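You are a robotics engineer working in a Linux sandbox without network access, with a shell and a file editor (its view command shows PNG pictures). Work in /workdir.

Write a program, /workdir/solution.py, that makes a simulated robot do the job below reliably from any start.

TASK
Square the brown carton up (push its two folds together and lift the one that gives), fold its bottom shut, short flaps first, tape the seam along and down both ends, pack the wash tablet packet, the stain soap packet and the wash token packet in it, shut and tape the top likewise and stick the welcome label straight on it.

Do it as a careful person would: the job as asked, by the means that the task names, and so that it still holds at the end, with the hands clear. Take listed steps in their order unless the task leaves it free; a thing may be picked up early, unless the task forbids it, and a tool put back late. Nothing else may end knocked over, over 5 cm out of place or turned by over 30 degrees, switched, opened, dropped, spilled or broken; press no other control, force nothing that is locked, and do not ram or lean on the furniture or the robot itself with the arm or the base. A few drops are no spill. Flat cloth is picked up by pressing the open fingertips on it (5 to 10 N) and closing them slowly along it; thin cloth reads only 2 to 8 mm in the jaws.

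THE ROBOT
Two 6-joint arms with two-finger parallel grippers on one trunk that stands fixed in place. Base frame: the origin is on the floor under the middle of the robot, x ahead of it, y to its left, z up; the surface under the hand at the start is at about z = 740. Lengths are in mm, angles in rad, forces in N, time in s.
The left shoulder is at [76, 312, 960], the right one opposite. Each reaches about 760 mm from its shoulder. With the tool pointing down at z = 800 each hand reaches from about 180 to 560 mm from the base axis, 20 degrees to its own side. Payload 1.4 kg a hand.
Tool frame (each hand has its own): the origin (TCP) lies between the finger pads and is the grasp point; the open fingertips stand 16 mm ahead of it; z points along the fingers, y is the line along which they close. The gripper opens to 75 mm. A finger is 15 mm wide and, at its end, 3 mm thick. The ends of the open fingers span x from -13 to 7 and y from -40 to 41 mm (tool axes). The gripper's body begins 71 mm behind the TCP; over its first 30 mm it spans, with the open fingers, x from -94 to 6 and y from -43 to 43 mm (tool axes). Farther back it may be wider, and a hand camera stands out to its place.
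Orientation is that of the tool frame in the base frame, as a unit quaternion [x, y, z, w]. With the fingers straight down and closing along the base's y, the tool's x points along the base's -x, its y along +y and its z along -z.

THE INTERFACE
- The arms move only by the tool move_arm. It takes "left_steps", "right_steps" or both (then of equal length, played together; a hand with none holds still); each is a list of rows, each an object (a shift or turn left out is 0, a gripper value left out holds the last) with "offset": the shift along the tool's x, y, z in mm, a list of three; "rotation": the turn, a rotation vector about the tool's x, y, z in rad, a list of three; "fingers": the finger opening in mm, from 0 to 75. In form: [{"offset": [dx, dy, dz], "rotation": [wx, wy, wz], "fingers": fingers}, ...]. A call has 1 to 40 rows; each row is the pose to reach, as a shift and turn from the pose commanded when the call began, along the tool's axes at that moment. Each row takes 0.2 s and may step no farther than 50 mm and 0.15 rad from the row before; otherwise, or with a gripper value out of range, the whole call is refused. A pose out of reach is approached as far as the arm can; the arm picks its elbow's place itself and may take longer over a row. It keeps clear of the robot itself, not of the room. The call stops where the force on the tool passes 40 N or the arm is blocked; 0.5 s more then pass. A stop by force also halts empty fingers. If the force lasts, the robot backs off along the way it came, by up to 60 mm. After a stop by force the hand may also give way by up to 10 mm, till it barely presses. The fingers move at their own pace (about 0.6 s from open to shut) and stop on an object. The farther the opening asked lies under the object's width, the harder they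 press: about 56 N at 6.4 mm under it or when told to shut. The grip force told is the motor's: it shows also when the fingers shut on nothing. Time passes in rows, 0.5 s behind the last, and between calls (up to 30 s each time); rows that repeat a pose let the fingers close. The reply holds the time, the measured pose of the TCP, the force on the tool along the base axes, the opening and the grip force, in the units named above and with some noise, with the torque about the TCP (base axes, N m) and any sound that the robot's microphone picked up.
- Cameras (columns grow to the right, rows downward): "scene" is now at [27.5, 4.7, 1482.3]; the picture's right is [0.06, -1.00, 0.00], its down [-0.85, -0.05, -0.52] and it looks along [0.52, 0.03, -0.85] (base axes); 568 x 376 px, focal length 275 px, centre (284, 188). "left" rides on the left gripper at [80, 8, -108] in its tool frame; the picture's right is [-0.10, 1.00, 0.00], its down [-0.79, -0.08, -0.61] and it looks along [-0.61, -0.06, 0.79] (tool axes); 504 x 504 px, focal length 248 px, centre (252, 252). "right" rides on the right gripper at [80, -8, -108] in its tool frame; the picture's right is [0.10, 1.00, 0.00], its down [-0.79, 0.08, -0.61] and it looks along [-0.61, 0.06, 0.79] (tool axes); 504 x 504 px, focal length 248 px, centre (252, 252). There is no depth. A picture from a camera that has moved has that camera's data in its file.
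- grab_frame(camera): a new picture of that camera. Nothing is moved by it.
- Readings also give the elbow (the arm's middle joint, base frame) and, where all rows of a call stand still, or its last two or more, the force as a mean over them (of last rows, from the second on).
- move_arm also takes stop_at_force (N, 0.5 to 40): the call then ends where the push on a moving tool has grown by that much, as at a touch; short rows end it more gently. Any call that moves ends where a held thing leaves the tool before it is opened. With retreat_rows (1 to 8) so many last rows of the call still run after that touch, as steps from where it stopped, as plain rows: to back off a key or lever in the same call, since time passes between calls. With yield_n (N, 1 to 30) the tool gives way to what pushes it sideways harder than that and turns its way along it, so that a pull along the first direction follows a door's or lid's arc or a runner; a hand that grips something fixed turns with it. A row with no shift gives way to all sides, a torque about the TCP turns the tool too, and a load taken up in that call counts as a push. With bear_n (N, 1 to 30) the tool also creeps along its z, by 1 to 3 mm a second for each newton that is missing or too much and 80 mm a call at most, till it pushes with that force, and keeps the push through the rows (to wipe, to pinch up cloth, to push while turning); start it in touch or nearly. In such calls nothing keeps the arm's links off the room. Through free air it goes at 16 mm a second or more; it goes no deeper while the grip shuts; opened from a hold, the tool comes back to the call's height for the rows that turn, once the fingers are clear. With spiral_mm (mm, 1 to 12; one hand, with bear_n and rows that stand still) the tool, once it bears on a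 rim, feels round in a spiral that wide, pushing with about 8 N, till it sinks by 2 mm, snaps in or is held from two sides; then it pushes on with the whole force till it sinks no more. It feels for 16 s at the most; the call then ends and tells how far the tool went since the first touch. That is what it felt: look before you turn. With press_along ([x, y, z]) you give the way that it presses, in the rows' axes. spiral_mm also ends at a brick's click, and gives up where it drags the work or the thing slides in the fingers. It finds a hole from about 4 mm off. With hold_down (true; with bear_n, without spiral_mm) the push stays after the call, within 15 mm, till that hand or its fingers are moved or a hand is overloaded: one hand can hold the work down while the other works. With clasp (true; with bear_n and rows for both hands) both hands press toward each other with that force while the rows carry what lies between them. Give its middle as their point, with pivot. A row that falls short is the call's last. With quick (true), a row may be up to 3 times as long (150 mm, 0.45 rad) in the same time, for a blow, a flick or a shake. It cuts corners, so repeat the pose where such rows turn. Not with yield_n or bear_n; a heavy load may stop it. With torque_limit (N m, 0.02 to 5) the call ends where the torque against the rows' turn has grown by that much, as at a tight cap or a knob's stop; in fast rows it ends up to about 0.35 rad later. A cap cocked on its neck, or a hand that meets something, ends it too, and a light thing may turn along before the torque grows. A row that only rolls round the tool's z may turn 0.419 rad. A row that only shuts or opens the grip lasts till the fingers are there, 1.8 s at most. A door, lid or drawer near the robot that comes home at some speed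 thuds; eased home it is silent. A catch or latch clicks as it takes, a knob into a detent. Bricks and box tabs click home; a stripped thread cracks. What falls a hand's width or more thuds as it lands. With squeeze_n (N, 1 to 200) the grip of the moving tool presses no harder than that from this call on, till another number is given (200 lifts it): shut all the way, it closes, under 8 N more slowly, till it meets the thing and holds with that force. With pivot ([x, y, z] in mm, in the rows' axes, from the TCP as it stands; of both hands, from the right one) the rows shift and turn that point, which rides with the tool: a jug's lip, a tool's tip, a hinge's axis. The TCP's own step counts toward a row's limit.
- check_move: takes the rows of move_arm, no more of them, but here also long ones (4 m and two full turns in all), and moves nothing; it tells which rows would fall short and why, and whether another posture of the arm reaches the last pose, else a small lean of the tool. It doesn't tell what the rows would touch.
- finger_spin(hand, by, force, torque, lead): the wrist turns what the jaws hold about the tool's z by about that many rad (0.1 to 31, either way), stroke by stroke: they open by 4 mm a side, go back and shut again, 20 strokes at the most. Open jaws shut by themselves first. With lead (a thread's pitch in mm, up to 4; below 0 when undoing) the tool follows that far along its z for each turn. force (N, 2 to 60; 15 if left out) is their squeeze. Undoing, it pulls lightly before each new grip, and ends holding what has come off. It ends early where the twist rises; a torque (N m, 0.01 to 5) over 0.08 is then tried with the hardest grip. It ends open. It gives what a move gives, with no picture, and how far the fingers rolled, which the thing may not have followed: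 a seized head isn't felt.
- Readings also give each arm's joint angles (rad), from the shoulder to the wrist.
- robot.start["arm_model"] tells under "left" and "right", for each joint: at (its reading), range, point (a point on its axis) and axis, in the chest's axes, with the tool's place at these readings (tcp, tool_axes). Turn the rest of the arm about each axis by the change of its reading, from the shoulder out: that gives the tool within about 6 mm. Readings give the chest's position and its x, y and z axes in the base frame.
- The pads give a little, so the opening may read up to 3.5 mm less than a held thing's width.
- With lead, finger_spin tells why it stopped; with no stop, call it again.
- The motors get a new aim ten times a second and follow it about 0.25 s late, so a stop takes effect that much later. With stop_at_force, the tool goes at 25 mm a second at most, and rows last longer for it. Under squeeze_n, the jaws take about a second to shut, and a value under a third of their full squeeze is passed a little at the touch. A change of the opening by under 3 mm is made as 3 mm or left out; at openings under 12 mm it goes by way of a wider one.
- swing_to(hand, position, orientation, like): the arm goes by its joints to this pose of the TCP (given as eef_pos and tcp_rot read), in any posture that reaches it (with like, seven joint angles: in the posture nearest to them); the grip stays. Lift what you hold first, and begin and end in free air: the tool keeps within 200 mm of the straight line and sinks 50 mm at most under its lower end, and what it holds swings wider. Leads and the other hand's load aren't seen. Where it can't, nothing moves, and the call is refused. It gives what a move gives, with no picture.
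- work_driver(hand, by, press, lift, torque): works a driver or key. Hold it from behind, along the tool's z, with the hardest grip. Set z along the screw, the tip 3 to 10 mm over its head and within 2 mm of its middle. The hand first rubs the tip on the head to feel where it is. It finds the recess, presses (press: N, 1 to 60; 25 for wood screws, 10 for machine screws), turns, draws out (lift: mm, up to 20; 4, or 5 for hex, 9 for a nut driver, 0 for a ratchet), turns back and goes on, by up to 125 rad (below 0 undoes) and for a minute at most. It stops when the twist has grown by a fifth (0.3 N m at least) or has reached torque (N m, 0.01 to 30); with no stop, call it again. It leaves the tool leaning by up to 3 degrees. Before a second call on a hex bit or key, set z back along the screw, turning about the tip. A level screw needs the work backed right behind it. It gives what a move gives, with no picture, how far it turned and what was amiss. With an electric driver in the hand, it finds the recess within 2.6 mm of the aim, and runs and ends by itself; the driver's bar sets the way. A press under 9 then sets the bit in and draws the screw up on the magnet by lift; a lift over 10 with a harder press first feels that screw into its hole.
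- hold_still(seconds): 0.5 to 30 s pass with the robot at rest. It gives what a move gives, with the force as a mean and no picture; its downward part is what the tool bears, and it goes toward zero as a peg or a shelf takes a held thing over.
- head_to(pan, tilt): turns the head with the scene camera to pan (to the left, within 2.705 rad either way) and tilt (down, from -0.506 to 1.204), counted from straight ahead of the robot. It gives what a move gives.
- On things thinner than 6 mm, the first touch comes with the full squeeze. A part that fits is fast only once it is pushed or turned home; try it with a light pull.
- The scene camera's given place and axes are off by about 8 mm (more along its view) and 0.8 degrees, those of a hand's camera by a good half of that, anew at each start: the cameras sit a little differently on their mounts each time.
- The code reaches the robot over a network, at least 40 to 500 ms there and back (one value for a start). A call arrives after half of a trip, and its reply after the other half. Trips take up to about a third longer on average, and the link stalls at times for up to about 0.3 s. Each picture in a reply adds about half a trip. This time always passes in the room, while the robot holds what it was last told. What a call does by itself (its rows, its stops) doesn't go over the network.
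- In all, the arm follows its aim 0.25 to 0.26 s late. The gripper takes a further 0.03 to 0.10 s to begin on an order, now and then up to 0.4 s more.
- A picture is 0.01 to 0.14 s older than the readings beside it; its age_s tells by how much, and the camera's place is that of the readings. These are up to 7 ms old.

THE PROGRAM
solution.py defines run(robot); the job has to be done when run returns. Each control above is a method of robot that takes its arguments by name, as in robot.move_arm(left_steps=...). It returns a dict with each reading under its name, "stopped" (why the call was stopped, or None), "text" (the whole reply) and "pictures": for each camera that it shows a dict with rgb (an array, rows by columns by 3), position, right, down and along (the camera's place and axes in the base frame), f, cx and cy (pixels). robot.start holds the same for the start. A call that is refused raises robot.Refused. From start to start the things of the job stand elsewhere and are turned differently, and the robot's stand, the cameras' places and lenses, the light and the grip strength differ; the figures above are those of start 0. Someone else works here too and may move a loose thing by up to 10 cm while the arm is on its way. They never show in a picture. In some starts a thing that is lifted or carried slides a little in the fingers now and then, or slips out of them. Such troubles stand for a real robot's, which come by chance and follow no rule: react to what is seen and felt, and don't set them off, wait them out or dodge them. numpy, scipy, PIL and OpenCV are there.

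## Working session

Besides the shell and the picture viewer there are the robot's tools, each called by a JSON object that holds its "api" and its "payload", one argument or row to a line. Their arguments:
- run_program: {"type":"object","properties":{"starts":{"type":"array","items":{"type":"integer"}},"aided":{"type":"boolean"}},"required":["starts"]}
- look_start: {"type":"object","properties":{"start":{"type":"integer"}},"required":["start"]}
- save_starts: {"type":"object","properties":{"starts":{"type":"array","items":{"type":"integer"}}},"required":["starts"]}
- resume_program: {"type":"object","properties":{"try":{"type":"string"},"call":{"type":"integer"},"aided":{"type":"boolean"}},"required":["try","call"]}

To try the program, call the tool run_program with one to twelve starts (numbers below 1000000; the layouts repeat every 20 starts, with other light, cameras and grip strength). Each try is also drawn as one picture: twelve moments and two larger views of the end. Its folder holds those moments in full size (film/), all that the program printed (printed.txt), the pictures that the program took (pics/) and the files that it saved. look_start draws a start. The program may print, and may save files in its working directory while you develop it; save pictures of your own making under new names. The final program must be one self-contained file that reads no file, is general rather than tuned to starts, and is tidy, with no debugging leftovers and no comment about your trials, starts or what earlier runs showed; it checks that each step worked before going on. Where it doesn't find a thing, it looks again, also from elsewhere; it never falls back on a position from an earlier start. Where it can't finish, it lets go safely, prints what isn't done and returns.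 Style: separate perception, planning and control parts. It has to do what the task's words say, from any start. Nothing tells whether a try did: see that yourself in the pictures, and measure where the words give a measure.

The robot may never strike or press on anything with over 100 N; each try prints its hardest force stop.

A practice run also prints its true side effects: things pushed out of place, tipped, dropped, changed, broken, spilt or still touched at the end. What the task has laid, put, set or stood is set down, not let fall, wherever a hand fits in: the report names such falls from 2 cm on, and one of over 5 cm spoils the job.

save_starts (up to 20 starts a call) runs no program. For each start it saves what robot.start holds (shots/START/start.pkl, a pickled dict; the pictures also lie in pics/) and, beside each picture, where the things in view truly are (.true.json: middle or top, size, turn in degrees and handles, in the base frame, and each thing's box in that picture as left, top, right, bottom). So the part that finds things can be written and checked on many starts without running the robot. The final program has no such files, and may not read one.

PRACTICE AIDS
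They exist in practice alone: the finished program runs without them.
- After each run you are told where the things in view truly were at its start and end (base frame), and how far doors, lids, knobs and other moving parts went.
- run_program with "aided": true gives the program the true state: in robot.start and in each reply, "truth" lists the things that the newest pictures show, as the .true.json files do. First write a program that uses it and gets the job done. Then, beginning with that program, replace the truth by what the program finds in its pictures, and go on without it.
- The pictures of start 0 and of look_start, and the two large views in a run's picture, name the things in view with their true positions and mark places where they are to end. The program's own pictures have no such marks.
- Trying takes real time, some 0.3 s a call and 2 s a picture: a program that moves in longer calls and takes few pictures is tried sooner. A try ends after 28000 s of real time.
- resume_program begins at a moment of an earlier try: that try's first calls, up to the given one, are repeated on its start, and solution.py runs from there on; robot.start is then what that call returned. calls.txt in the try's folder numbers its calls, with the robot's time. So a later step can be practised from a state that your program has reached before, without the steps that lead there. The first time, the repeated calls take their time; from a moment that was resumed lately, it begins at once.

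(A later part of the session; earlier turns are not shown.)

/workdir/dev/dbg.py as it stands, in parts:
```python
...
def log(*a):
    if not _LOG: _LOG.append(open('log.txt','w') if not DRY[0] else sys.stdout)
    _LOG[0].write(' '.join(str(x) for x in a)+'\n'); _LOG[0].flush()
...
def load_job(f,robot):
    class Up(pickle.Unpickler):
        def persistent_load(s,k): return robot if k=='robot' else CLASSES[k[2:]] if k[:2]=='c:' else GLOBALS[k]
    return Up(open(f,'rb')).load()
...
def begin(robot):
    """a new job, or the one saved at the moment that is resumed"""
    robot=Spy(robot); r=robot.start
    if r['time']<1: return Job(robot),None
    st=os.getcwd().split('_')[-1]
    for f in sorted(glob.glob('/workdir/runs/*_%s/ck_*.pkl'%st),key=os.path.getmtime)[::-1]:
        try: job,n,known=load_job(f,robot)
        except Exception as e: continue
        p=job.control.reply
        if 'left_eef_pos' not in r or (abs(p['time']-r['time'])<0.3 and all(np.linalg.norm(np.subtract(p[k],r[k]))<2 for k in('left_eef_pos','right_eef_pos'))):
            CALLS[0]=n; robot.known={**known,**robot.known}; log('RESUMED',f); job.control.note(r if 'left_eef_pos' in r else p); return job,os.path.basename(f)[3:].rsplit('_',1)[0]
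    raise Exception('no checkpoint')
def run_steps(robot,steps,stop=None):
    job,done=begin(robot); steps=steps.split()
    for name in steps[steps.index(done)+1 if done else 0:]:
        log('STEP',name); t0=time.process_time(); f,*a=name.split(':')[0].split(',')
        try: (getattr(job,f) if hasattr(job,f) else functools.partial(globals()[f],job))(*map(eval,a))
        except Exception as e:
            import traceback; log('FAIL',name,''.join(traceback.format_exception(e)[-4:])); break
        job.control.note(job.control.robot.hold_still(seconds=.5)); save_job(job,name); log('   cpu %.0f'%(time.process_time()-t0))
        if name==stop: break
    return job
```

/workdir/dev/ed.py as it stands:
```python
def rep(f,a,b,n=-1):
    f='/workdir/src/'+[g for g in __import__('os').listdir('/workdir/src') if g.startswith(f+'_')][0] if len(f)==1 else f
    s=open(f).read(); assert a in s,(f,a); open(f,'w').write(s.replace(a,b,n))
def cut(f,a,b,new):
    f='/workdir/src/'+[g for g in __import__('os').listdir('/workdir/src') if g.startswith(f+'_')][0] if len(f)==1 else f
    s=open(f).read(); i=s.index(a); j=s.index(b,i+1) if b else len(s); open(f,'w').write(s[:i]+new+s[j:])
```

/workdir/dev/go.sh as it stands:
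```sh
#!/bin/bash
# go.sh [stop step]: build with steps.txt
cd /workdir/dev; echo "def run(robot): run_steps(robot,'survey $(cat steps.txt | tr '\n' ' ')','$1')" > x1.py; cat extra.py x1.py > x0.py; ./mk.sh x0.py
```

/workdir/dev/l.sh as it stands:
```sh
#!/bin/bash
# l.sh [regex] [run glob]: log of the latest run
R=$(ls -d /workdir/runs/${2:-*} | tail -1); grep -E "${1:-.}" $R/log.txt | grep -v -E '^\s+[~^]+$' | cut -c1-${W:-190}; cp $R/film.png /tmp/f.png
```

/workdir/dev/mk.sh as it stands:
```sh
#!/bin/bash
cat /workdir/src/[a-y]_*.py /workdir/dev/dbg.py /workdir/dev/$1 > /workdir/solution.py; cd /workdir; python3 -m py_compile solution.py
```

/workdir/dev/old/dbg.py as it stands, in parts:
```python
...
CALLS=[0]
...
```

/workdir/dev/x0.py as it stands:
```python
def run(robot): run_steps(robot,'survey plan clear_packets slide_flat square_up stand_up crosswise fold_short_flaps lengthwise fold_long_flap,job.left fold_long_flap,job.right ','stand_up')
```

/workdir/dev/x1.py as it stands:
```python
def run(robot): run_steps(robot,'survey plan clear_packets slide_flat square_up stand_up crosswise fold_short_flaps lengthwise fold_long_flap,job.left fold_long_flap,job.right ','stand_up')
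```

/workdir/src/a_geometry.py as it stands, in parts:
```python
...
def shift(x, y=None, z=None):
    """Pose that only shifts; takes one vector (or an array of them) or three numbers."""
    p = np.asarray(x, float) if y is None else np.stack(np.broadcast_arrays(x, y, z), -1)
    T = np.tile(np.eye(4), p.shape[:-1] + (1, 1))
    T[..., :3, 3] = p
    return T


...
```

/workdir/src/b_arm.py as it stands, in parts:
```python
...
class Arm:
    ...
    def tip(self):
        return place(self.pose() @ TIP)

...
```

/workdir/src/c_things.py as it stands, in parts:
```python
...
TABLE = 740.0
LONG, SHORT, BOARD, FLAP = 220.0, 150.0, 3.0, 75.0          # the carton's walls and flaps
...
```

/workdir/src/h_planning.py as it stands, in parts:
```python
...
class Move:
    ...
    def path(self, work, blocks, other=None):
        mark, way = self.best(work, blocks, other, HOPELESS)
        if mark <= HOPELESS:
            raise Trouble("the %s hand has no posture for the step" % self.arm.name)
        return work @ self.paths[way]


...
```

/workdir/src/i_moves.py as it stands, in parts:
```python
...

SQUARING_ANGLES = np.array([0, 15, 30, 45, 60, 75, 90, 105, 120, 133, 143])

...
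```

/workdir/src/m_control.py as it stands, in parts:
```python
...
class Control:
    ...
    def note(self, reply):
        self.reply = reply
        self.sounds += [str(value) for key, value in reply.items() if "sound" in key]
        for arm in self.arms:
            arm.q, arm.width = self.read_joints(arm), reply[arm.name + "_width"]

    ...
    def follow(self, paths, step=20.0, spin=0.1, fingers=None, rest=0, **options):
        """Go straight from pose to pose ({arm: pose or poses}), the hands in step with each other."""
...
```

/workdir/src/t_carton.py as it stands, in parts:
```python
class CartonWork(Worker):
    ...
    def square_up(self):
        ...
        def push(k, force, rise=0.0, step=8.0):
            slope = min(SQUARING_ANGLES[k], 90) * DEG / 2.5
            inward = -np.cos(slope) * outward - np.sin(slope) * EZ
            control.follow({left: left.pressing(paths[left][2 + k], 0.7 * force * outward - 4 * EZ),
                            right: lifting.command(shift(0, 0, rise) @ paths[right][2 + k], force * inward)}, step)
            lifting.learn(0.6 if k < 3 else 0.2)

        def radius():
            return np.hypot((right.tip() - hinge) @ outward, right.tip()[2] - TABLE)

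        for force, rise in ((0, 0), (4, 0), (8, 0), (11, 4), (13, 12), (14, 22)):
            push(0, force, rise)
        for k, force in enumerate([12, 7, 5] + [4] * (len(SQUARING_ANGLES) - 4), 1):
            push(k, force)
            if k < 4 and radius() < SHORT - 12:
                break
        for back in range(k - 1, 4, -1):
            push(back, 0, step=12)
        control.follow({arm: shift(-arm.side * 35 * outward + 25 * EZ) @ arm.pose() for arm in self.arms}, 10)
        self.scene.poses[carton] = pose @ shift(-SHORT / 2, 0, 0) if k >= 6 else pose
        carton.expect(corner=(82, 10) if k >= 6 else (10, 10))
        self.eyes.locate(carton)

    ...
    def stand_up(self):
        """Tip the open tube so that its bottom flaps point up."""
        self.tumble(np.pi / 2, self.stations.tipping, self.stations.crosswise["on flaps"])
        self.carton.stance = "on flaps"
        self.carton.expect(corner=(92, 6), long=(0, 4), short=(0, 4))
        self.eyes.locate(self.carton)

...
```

```bash
cd /workdir/dev; grep "^9[01] " ../runs/061*/calls.txt; python3 - <<'E'
from ed import *
cut('dbg.py',"    for f in sorted(glob.glob('/workdir/runs/*_%s/ck","def run_steps","""    C=[]
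    for f in sorted(glob.glob('/workdir/runs/*_%s/ck_*.pkl'%st),key=os.path.getmtime)[::-1][:120]:
        try: job,n,known=load_job(f,robot)
        except Exception as e: continue
        p=job.control.reply; d=sum(np.linalg.norm(np.subtract(p[k],r[k])) for k in('left_eef_pos','right_eef_pos'))
        C.append((round(abs(p['time']-r['time'])/1.5)+round(d/1.5),len(C),f,p['time'],d))
    log('time',r['time'],[(c[0],c[3],round(c[4],1)) for c in sorted(C)[:3]])
    f=min(C)[2]; job,n,known=load_job(f,robot); CALLS[0]=n; robot.known={**known,**robot.known}; log('RESUMED',f); job.control.note(r)
    return job,os.path.basename(f)[3:].rsplit('_',1)[0]
""")
cut('go.sh','cd /workdir/dev; echo',None,'''cd /workdir/dev; echo "STEPS='survey $(cat steps.txt | tr '\\n' ' ')'
def run(robot): run_steps(robot,STEPS,'$1')" > x1.py; cat extra.py x1.py > x0.py; ./mk.sh x0.py
''')
E
./go.sh stand_up
```

```text
90 205.6 s grab_frame
91 207.5 s hold_still
```

{"api": "resume_program", "payload": {
  "try": "061_start12",
  "call": 91,
  "aided": true
}}

```text
start 12: the program ran to its end; ended at 283 s after 53 calls; force stops 0; side effects: none; picture: runs/063_start12/film.png
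truly, at the start (base frame, mm): brown carton middle [425.0, 180.0, 742.0], turned -101.0 degrees; wash tablet packet middle [461.0, 400.0, 758.0], turned -92.0 degrees; brown carton inside top [381.0, 189.0, 818.0], turned -101.0 degrees; stain soap packet middle [345.0, 424.0, 755.0], turned 143.0 degrees; wash token packet middle [207.0, 299.0, 755.0], turned 116.0 degrees; welcome label middle [547.0, -224.0, 815.0], turned -82.0 degrees; brown carton back bottom flap middle [308.0, 50.0, 751.0], turned to 0.0 degrees (shut 90.0, open 0.0); brown carton left bottom flap middle [348.0, 231.0, 748.0], turned to 0.0 degrees (shut 90.0, open 0.0); brown carton back wall middle [395.0, 33.0, 751.0], turned to 178.0 degrees (shut 90.0, open 0.0); brown carton front bottom flap middle [338.0, 197.0, 742.0], turned to 0.0 degrees (shut 90.0, open 0.0); brown carton left wall middle [432.0, 214.0, 748.0], turned to 2.0 degrees (shut 90.0, open 0.0); brown carton back top flap middle [482.0, 15.0, 751.0], turned to 0.0 degrees (shut 90.0, open 0.0); brown carton left top flap middle [515.0, 197.0, 748.0], turned to 0.0 degrees (shut 90.0, open 0.0); brown carton front top flap middle [512.0, 162.0, 742.0], turned to 0.0 degrees (shut 90.0, open 0.0); leaflet middle [676.0, 176.0, 873.0], turned -105.0 degrees
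truly, at the end (base frame, mm): brown carton middle [226.0, 1.0, 866.0], turned -96.0 degrees; wash tablet packet middle [447.0, 509.0, 758.0], turned -92.0 degrees; brown carton inside top [302.0, -8.0, 911.0], turned -96.0 degrees; stain soap packet middle [345.0, 424.0, 755.0], turned 143.0 degrees; wash token packet middle [247.0, 421.0, 755.0], turned 116.0 degrees; welcome label middle [547.0, -224.0, 815.0], turned -82.0 degrees; brown carton right bottom flap middle [291.0, -112.0, 951.0], turned to -0.0 degrees (shut 90.0, open 0.0); brown carton left bottom flap middle [315.0, 110.0, 951.0], turned to 0.0 degrees (shut 90.0, open 0.0); brown carton right wall middle [291.0, -112.0, 866.0], turned to 95.3 degrees (shut 90.0, open 0.0); brown carton left wall middle [315.0, 110.0, 866.0], turned to 95.3 degrees (shut 90.0, open 0.0); brown carton back bottom flap middle [380.0, -2.0, 955.0], turned to 0.0 degrees (shut 90.0, open 0.0); red tape gun middle [428.0, -401.0, 769.0], turned 7.0 degrees; brown carton front bottom flap middle [226.0, 1.0, 955.0], turned to 0.6 degrees (shut 90.0, open 0.0); brown carton right top flap middle [291.0, -112.0, 782.0], turned to 0.0 degrees (shut 90.0, open 0.0); brown carton left top flap middle [315.0, 110.0, 782.0], turned to 1.2 degrees (shut 90.0, open 0.0); brown carton back wall middle [380.0, -2.0, 866.0], turned to 84.7 degrees (shut 90.0, open 0.0)
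truly, parts that move: brown carton back bottom flap turns from 90 (shut) to 0 (open) degrees: 0 at the start, 0 to 0 on the way, 0 at the end; brown carton left bottom flap turns from 90 (shut) to 0 (open) degrees: 0 at the start, 0 to 0 on the way, 0 at the end; brown carton back wall turns from 90 (shut) to 0 (open) degrees: 178 at the start, 45 to 178 on the way, 84.7 at the end; brown carton front bottom flap turns from 90 (shut) to 0 (open) degrees: 0 at the start, 0 to 0.6 on the way, 0.6 at the end; brown carton left wall turns from 90 (shut) to 0 (open) degrees: 2 at the start, 2 to 135 on the way, 95.3 at the end; brown carton back top flap turns from 90 (shut) to 0 (open) degrees: 0 at the start, -1.9 to 0 on the way, -1.1 at the end; brown carton left top flap turns from 90 (shut) to 0 (open) degrees: 0 at the start, 0 to 4.9 on the way, 1.2 at the end; brown carton front top flap turns from 90 (shut) to 0 (open) degrees: 0 at the start, 0 to 1.5 on the way, 1.3 at the end
```

```bash
cd /workdir/dev; ./l.sh
```

```text
time 207.2 [(1, 207.5, np.float64(1.8)), (81, 240.8, np.float64(88.3)), (571, 162.4, np.float64(810.9))]
RESUMED /workdir/runs/061_start12/ck_slide_flat_91.pkl
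STEP square_up
   #92 t209 l [319 253 801] lag [1 1 1] F [ 1  0 -1] w 0.3 m0.84
      box [326  50 -88] z747 tilt0 W2 
   #93 t211 r [ 327 -150  802] lag [1 0 2] F [ 2  0 -1] w 0.0 m0.82
SEE #96 carton 1.74 [326  48 -88] [2 0 0 0 0] err [-0.1 -1.5  0.5] z746 W2 
   #97 t214 l [320 251 741] lag [1 2 1] F [-1  2  0] w 0.3 m0.84
   #97 t214 r [ 332 -153  740] lag [-1  0  0] F [-1  1  1] w 0.0 m0.81
      box [326  50 -89] z746 tilt0 W2 
   #98 t215 l [321 252 740] lag [ 1 -3  7] F [1 1 2] w 0.0 m0.85
   #98 t215 r [ 332 -157  735] lag [1 1 3] F [-3  1  3] w 0.0 m0.81
      box [326  50 -88] z746 tilt0 W2 
   #99 t217 l [322 250 740] lag [1 7 9] F [1 8 8] w 0.3 m0.85
   #99 t217 r [ 333 -140  737] lag [ 1 -1 -1] F [0 0 1] w 0.0 m0.81
      box [326  50 -89] z746 tilt0 W2 
   #100 t218 l [322 240 740] lag [4 6 5] F [1 6 4] w 0.0 m0.83
   #100 t218 r [ 332 -131  742] lag [ 1 -5 -3] F [ 1 -2  0] w 0.0 m0.79
      box [326  54 -88] z747 tilt0 W2 
   #101 t219 l [321 239 741] lag [ 5 14  0] F [2 7 2] w 0.0 m0.83
   #101 t219 r [ 331 -130  742] lag [  1 -16  -8] F [-3 -4  1] w 0.0 m0.79
      box [326  54 -88] z746 tilt0 W2 
   #102 t220 l [321 239 741] lag [ 7 20 -4] F [1 9 3] w 0.0 m0.83
   #102 t220 r [ 330 -129  743] lag [  1 -24 -14] F [  1 -10   0] w 0.0 m0.79
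      box [325  54 -88] z746 tilt0 W2 
   #103 t221 l [321 238 741] lag [ 7 23 -6] F [-2  8  7] w 0.0 m0.83
   #103 t221 r [ 330 -129  748] lag [  1 -29 -20] F [  0 -11  -2] w 0.0 m0.82
      box [325  54 -88] z749 tilt0 W4 
   #104 t222 l [320 238 741] lag [ 8 25 -8] F [-1 10  5] w 0.0 m0.83
   #104 t222 r [ 330 -128  759] lag [  1 -31 -22] F [  2 -10  -3] w 0.0 m0.82
      box [325  55 -88] z754 tilt0 W8 
   #105 t223 l [321 238 741] lag [ 7 22 -5] F [ 0 10  5] w 0.0 m0.83
   #105 t223 r [ 331 -127  770] lag [ -1 -27 -19] F [ 0 -9 -1] w 0.0 m0.82
      box [326  56 -88] z760 tilt1 W9 
   #106 t224 l [322 239 740] lag [ 5 12  0] F [-1  7  5] w 0.0 m0.83
   #106 t224 r [ 333 -123  803] lag [ -1 -23 -15] F [ 2 -8  0] w 0.0 m0.80
      box [327  58 -88] z776 tilt6 W9 
   #107 t226 l [321 240 740] lag [4 9 3] F [-1  4  4] w 0.0 m0.83
   #107 t226 r [ 331 -108  833] lag [ -2 -26 -17] F [ 2 -7 -1] w 0.0 m0.78
      box [326  65 -88] z791 tilt5 W26 
   #108 t227 l [322 240 740] lag [3 6 5] F [0 4 5] w 0.0 m0.79
   #108 t227 r [331 -63 867] lag [ 0 -8 -6] F [ 4 -3  0] w 0.0 m0.76
      box [328  88 -88] z808 tilt0 W56 
   #109 t229 l [322 240 740] lag [4 6 6] F [1 7 6] w 0.0 m0.74
   #109 t229 r [329 -26 883] lag [ 0 -5 -2] F [-1 -2  1] w 0.0 m0.76
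      box [327 107 -89] z817 tilt1 W73 
   #110 t231 l [321 240 741] lag [3 5 8] F [-2  4  8] w 0.0 m0.68
   #110 t231 r [327  13 891] lag [ 1 -3  4] F [-1 -2  1] w 0.0 m0.73
      box [326 126 -89] z821 tilt1 W88 
   #111 t232 l [321 240 741] lag [3 5 9] F [0 5 6] w 0.0 m0.63
   #111 t232 r [326  55 887] lag [1 0 7] F [ 1 -1  2] w 0.0 m0.72
      box [326 147 -89] z819 tilt1 W104 
   #112 t234 l [321 240 741] lag [3 5 9] F [0 6 5] w 0.0 m0.63
   #112 t234 r [325  92 874] lag [ 2  1 10] F [ 0 -1  2] w 0.0 m0.72
      box [325 166 -89] z812 tilt1 W120 
   #113 t236 l [321 241 741] lag [3 5 9] F [0 5 4] w 0.0 m0.63
   #113 t236 r [320 109 856] lag [-2 -9 14] F [-4 -9  6] w 0.0 m0.70
      box [323 168 -90] z808 tilt4 W135 BT=-2 LT=5
   #114 t237 l [322 242 742] lag [3 6 9] F [-1  9  2] w 0.3 m0.60
   #114 t237 r [322 114 855] lag [  0 -21  32] F [ -2 -21  13] w 0.0 m0.68
      box [324 172 -89] z807 tilt4 W135 BT=-2 LT=4
   #115 t238 l [323 242 741] lag [ 2  0 13] F [0 9 7] w 0.0 m0.62
   #115 t238 r [323 112 856] lag [-3 -1 10] F [ 1 -1  2] w 0.0 m0.70
      box [324 171 -89] z807 tilt4 W135 LT=4
   #116 t239 l [322 243 741] lag [ 2  0 13] F [0 5 7] w 0.0 m0.61
   #116 t239 r [325  90 870] lag [-2  5  7] F [1 2 0] w 0.0 m0.72
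      box [324 161 -89] z807 tilt0 W122 
   #117 t241 l [322 242 741] lag [ 2  0 14] F [-1  6  8] w 0.0 m0.61
   #117 t241 r [330  53 885] lag [2 6 9] F [1 1 2] w 0.0 m0.73
      box [324 143 -89] z816 tilt0 W107 
   #118 t242 l [322 242 740] lag [ 1 -1 12] F [-3  2  7] w 0.0 m0.67
   #118 t242 r [329  14 890] lag [ 1  7 10] F [3 0 3] w 0.0 m0.73
      box [325 123 -89] z819 tilt0 W91 
   #119 t244 l [322 242 740] lag [ 2 -1 11] F [0 6 7] w 0.0 m0.73
   #119 t244 r [332 -27 885] lag [ 4  6 10] F [1 0 3] w 0.0 m0.74
      box [325 103 -89] z817 tilt0 W76 
   #120 t245 l [319 275 765] lag [-2 -2 -1] F [-1 -2  0] w 0.3 m0.76
   #120 t245 r [333 -62 905] lag [ 0  0 -5] F [-4  0 -1] w 0.0 m0.72
      box [325 102 -89] z816 tilt0 W75 
   #121 t248 r [ 344 -296 1052] lag [ 1  0 -4] F [0 0 0] w 0.0 m0.37
   #122 t250 l [ 366  292 1061] lag [-1 -1  0] F [-1 -1 -2] w 0.3 m0.44
      box [325 102 -90] z816 tilt0 W75 
SEE #125 carton 1.89 [324 103 -89] [75  0  0  0  0] err [-0.9  1.   0.5] z816 W75 
CK square_up 126
   cpu 2
STEP stand_up
   #127 t255 l [321 254 859] lag [-1  2 -2] F [-2 -2  2] w 0.3 m0.32
      box [325 102 -89] z816 tilt0 W75 
   #128 t258 r [330 -46 862] lag [3 0 1] F [ 2 -2  2] w 0.0 m0.37
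SEE #131 carton 1.48 [323 103 -88] [76  0  0  0  0] err [-1.4  0.9  1.1] z816 W75 
   #132 t262 l [319 244 816] lag [0 2 1] F [ 0  3 -1] w 0.3 m0.32
   #132 t262 r [328 -36 817] lag [1 0 2] F [ 0 -1  1] w 0.0 m0.38
   #133 t263 l [319 218 815] lag [-1  2 -1] F [0 3 0] w 0.3 m0.27
   #133 t263 r [327 -14 816] lag [ 0 -4  1] F [ 0 -2  1] w 0.0 m0.43
      box [325 104 -89] z816 tilt0 W75 
   #134 t264 l [320 218 816] lag [ 2  9 -7] F [-1  8  0] w 0.0 m0.26
   #134 t264 r [328 -12 818] lag [  4 -12  -9] F [ 0 -7  1] w 0.0 m0.43
      box [326 104 -89] z817 tilt0 W80 
   #135 t270 l [313 113 883] lag [4 3 0] F [ 0  3 -4] w 0.3 m0.22
   #135 t270 r [ 314 -111  882] lag [ 1 -4 -5] F [-1 -2 -1] w 0.0 m0.24
      box [305   0 -98] z882 tilt10 W105 
   #136 t272 l [312 112 868] lag [ 2  3 -1] F [ 0  2 -1] w 0.3 m0.22
   #136 t272 r [ 314 -111  870] lag [ 2 -4 -4] F [ 0 -2  0] w 0.0 m0.24
      box [304   0 -98] z869 tilt2 W106 
   #137 t274 l [312 138 864] lag [-2  0 -3] F [ 0 -2  0] w 0.3 m0.21
   #137 t274 r [ 316 -138  867] lag [0 1 0] F [0 0 1] w 0.0 m0.25
      box [303  -1 -96] z866 tilt0 W95 
   #138 t275 l [313 149 907] lag [ 0  0 -4] F [ 0  0 -1] w 0.3 m0.21
   #138 t275 r [ 316 -149  910] lag [ 0  0 -1] F [ 0  1 -2] w 0.0 m0.25
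   #139 t277 r [ 344 -296 1055] lag [ 1  1 -1] F [ 3 -1  1] w 0.0 m0.36
   #140 t280 l [ 367  291 1059] lag [ 1 -1 -2] F [-2 -2 -1] w 0.3 m0.46
SEE #143 carton 1.87 [304   0 -95] [85  3  1 -3 -1] err [0.6 1.2 1.5] z866 W95 
CK stand_up 144
   cpu 3
```

```bash
cd /workdir/dev; python3 - <<'E'
from ed import *
rep('i','105, 120, 133, 143]','105, 120, 134]')
cut('t','''        def radius():''','''        control.follow({arm: shift(-arm.side''','''        def span():
            return np.linalg.norm(left.tip() - right.tip())

        def slipped():
            return np.hypot((right.tip() - hinge) @ outward, right.tip()[2] - TABLE) < SHORT - 16

        for force, rise in ((0, 0), (4, 0), (8, 0), (11, 4), (13, 12), (14, 22)):
            push(0, force, rise)
        shut = span()
        for force in (14, 16, 19):
            if span() > shut - 4:
                push(1, force)
        for k, force in enumerate([9, 5] + [4] * (len(SQUARING_ANGLES) - 4), 2):
            if k < 4 and slipped():
                break
            push(k, force)
        for back in range(k - 1, 4, -1):
            push(back, 0, step=12)
''')
rep('t','corner=(82, 10)','corner=(78, 8)')
rep('t','corner=(92, 6)','corner=(88, 6)')
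E
./go.sh
```

```text
(no output)
```

{"api": "resume_program", "payload": {
  "try": "063_start12",
  "call": 144,
  "aided": true
}}

```text
start 12: the program ran to its end; ended at 311 s after 13 calls; force stops 0; side effects: wc carton right is still touched; wc carton left is still touched; wc carton left bottom is still touched; wc carton right bottom is still touched; picture: runs/064_start12/film.png
truly, at the start (base frame, mm): brown carton middle [425.0, 180.0, 742.0], turned -101.0 degrees; wash tablet packet middle [461.0, 400.0, 758.0], turned -92.0 degrees; brown carton inside top [381.0, 189.0, 818.0], turned -101.0 degrees; stain soap packet middle [345.0, 424.0, 755.0], turned 143.0 degrees; wash token packet middle [207.0, 299.0, 755.0], turned 116.0 degrees; welcome label middle [547.0, -224.0, 815.0], turned -82.0 degrees; brown carton back bottom flap middle [308.0, 50.0, 751.0], turned to 0.0 degrees (shut 90.0, open 0.0); brown carton left bottom flap middle [348.0, 231.0, 748.0], turned to 0.0 degrees (shut 90.0, open 0.0); brown carton back wall middle [395.0, 33.0, 751.0], turned to 178.0 degrees (shut 90.0, open 0.0); brown carton front bottom flap middle [338.0, 197.0, 742.0], turned to 0.0 degrees (shut 90.0, open 0.0); brown carton left wall middle [432.0, 214.0, 748.0], turned to 2.0 degrees (shut 90.0, open 0.0); brown carton back top flap middle [482.0, 15.0, 751.0], turned to 0.0 degrees (shut 90.0, open 0.0); brown carton left top flap middle [515.0, 197.0, 748.0], turned to 0.0 degrees (shut 90.0, open 0.0); brown carton front top flap middle [512.0, 162.0, 742.0], turned to 0.0 degrees (shut 90.0, open 0.0); leaflet middle [676.0, 176.0, 873.0], turned -105.0 degrees
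truly, at the end (base frame, mm): brown carton middle [228.0, 8.0, 866.0], turned -96.0 degrees; wash tablet packet middle [447.0, 509.0, 758.0], turned -92.0 degrees; brown carton inside top [305.0, 0.0, 911.0], turned -96.0 degrees; stain soap packet middle [345.0, 424.0, 755.0], turned 143.0 degrees; wash token packet middle [247.0, 421.0, 755.0], turned 116.0 degrees; welcome label middle [547.0, -224.0, 815.0], turned -82.0 degrees; brown carton right bottom flap middle [295.0, -88.0, 883.0], turned to 142.4 degrees (shut 90.0, open 0.0); brown carton left bottom flap middle [315.0, 91.0, 881.0], turned to 147.7 degrees (shut 90.0, open 0.0); brown carton left wall middle [317.0, 111.0, 866.0], turned to 90.1 degrees (shut 90.0, open 0.0); brown carton right wall middle [293.0, -111.0, 866.0], turned to 90.1 degrees (shut 90.0, open 0.0); brown carton front bottom flap middle [229.0, 8.0, 955.0], turned to 0.6 degrees (shut 90.0, open 0.0); brown carton left top flap middle [317.0, 110.0, 782.0], turned to 1.2 degrees (shut 90.0, open 0.0); brown carton right top flap middle [293.0, -111.0, 782.0], turned to 0.0 degrees (shut 90.0, open 0.0); brown carton back bottom flap middle [381.0, -8.0, 955.0], turned to 0.0 degrees (shut 90.0, open 0.0); brown carton back wall middle [381.0, -8.0, 866.0], turned to 89.9 degrees (shut 90.0, open 0.0); brown carton front top flap middle [228.0, 8.0, 778.0], turned to 0.1 degrees (shut 90.0, open 0.0)
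truly, parts that move: brown carton back bottom flap turns from 90 (shut) to 0 (open) degrees: 0 at the start, 0 to 0 on the way, 0 at the end; brown carton left bottom flap turns from 90 (shut) to 0 (open) degrees: 0 at the start, 0 to 147.7 on the way, 147.7 at the end; brown carton back wall turns from 90 (shut) to 0 (open) degrees: 178 at the start, 45 to 178 on the way, 89.9 at the end; brown carton front bottom flap turns from 90 (shut) to 0 (open) degrees: 0 at the start, 0 to 0.6 on the way, 0.6 at the end; brown carton left wall turns from 90 (shut) to 0 (open) degrees: 2 at the start, 2 to 135 on the way, 90.1 at the end; brown carton back top flap turns from 90 (shut) to 0 (open) degrees: 0 at the start, -1.9 to 0 on the way, -1.1 at the end; brown carton left top flap turns from 90 (shut) to 0 (open) degrees: 0 at the start, 0 to 4.9 on the way, 1.2 at the end; brown carton front top flap turns from 90 (shut) to 0 (open) degrees: 0 at the start, 0 to 1.5 on the way, 0.1 at the end
```

```bash
cd /workdir/dev; ./l.sh
```

```text
time 282.9 [(0, 282.9, np.float64(0.5)), (23, 252.6, np.float64(4.4)), (188, 258.7, np.float64(258.5))]
RESUMED /workdir/runs/063_start12/ck_stand_up_144.pkl
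STEP crosswise
CK crosswise 145
   cpu 0
STEP fold_short_flaps
   #146 t286 l [275 169 988] lag [0 0 0] F [-1  1 -1] w 59.7 m0.18
      box [303  -1 -96] z866 tilt0 W95 
   #147 t289 r [ 249 -161  987] lag [ 1  0 -1] F [2 0 1] w 59.7 m0.08
SEE #150 carton 1.80 [300   0 -95] [85  2  0  0 -2] err [-3.3  0.4  1. ] z866 W95 
   #151 t292 l [273 163 971] lag [1 1 2] F [-1  2 -2] w 59.7 m0.25
   #151 t292 r [ 243 -155  969] lag [0 0 0] F [1 0 1] w 59.7 m0.14
   #152 t297 l [266  94 893] lag [-1 -1  8] F [1 2 4] w 59.7 m0.55
   #152 t297 r [248 -87 893] lag [-1  1  8] F [ 1 -1  5] w 59.4 m0.44
      box [303  -1 -96] z866 tilt0 W91 LB=110 RB=108
   #153 t299 l [268  98 891] lag [ 1 -6  5] F [ 2 -1  4] w 39.0 m0.56
   #153 t299 r [250 -91 890] lag [1 5 5] F [2 3 3] w 39.3 m0.46
      box [304  -1 -97] z866 tilt0 W91 LB=120 RB=118
   #154 t302 l [267 107 890] lag [ 0 -3  5] F [-1  0  0] w 19.5 m0.56
   #154 t302 r [ 248 -101  890] lag [0 3 5] F [ 0 -1  0] w 18.3 m0.46
      box [304  -1 -96] z866 tilt0 W91 LB=141 RB=142
   HALT stopped in row 5 (right hand): the held thing left the tool; the commanded pose is now the measured one
   #155 t305 l [268 108 891] lag [ 0 -2  6] F [0 0 0] w 16.5 m0.56
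   #155 t305 r [ 248 -102  892] lag [0 1 7] F [-1  1  0] w 15.3 m0.45
      box [304  -1 -96] z866 tilt0 W90 LB=146 RB=144
   HALT stopped in row 7 (right hand): the held thing left the tool; the commanded pose is now the measured one
   #156 t308 l [268 109 891] lag [ 0 -1  6] F [0 0 0] w 15.9 m0.56
   #156 t308 r [ 249 -101  893] lag [1 2 7] F [ 0  0 -1] w 15.9 m0.45
      box [305  -1 -96] z866 tilt0 W90 LB=147 RB=142
   HALT stopped in row 6 (right hand): the held thing left the tool; the commanded pose is now the measured one
   #157 t311 l [267 109 891] lag [ 0 -1  6] F [0 0 0] w 15.6 m0.56
   #157 t311 r [ 249 -101  893] lag [1 2 8] F [0 0 0] w 15.9 m0.45
      box [305   0 -96] z866 tilt0 W90 LB=148 RB=142
   HALT stopped in row 6 (left hand): the held thing left the tool; the commanded pose is now the measured one
FAIL fold_short_flaps   File "solution.py", line 2001, in run_steps
    try: (getattr(job,f) if hasattr(job,f) else functools.partial(globals()[f],job))(*map(eval,a))
  File "solution.py", line 1816, in fold_short_flaps
    control.follow(deep(3), 2, fingers=dict.fromkeys(self.arms, (35, 16)), rest=2)
  File "solution.py", line 1366, in follow
    raise Trouble("a move ended early: " + self.halted)
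<run_path>.Trouble: a move ended early: stopped in row 6 (left hand): the held thing left the tool; the commanded pose is now the measured one
```

```bash
cd /workdir; ls; ls src dev; wc -l src/*; cat dev/steps.txt; cat dev/go.sh; cat dev/extra.py
```

```text
__pycache__
dev
pics
runs
shots
solution.py
src
start0
dev:
base.py
crop.py
dbg.py
ed.py
extra.py
go.sh
k
k1.py
l.sh
last.sh
lay.py
mk.sh
mont.py
old
p1.py
p2.py
p3.py
p4.py
r.sh
steps.bak
steps.txt
t.py
v1.py
v2.py
v3.py
v4.py
v5.py
v6.py
v7.py
v8.py
v9.py
x0.py
x1.py

src:
a_geometry.py
b_arm.py
c_things.py
d_outlines.py
e_calibration.py
f_finders.py
h_planning.py
i_moves.py
j_stations.py
m_control.py
p_eyes.py
r_job.py
s_packets.py
t_carton.py
w_run.py
  146 src/a_geometry.py
  120 src/b_arm.py
  118 src/c_things.py
  181 src/d_outlines.py
   72 src/e_calibration.py
  178 src/f_finders.py
  220 src/h_planning.py
  169 src/i_moves.py
   60 src/j_stations.py
  193 src/m_control.py
   81 src/p_eyes.py
   63 src/r_job.py
   59 src/s_packets.py
  200 src/t_carton.py
    4 src/w_run.py
 1864 total
plan clear_packets slide_flat square_up stand_up crosswise fold_short_flaps lengthwise fold_long_flap,job.left fold_long_flap,job.right
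#!/bin/bash
# go.sh [stop step]: build with steps.txt
cd /workdir/dev; echo "STEPS='survey $(cat steps.txt | tr '\n' ' ')'
def run(robot): run_steps(robot,STEPS,'$1')" > x1.py; cat extra.py x1.py > x0.py; ./mk.sh x0.py
```

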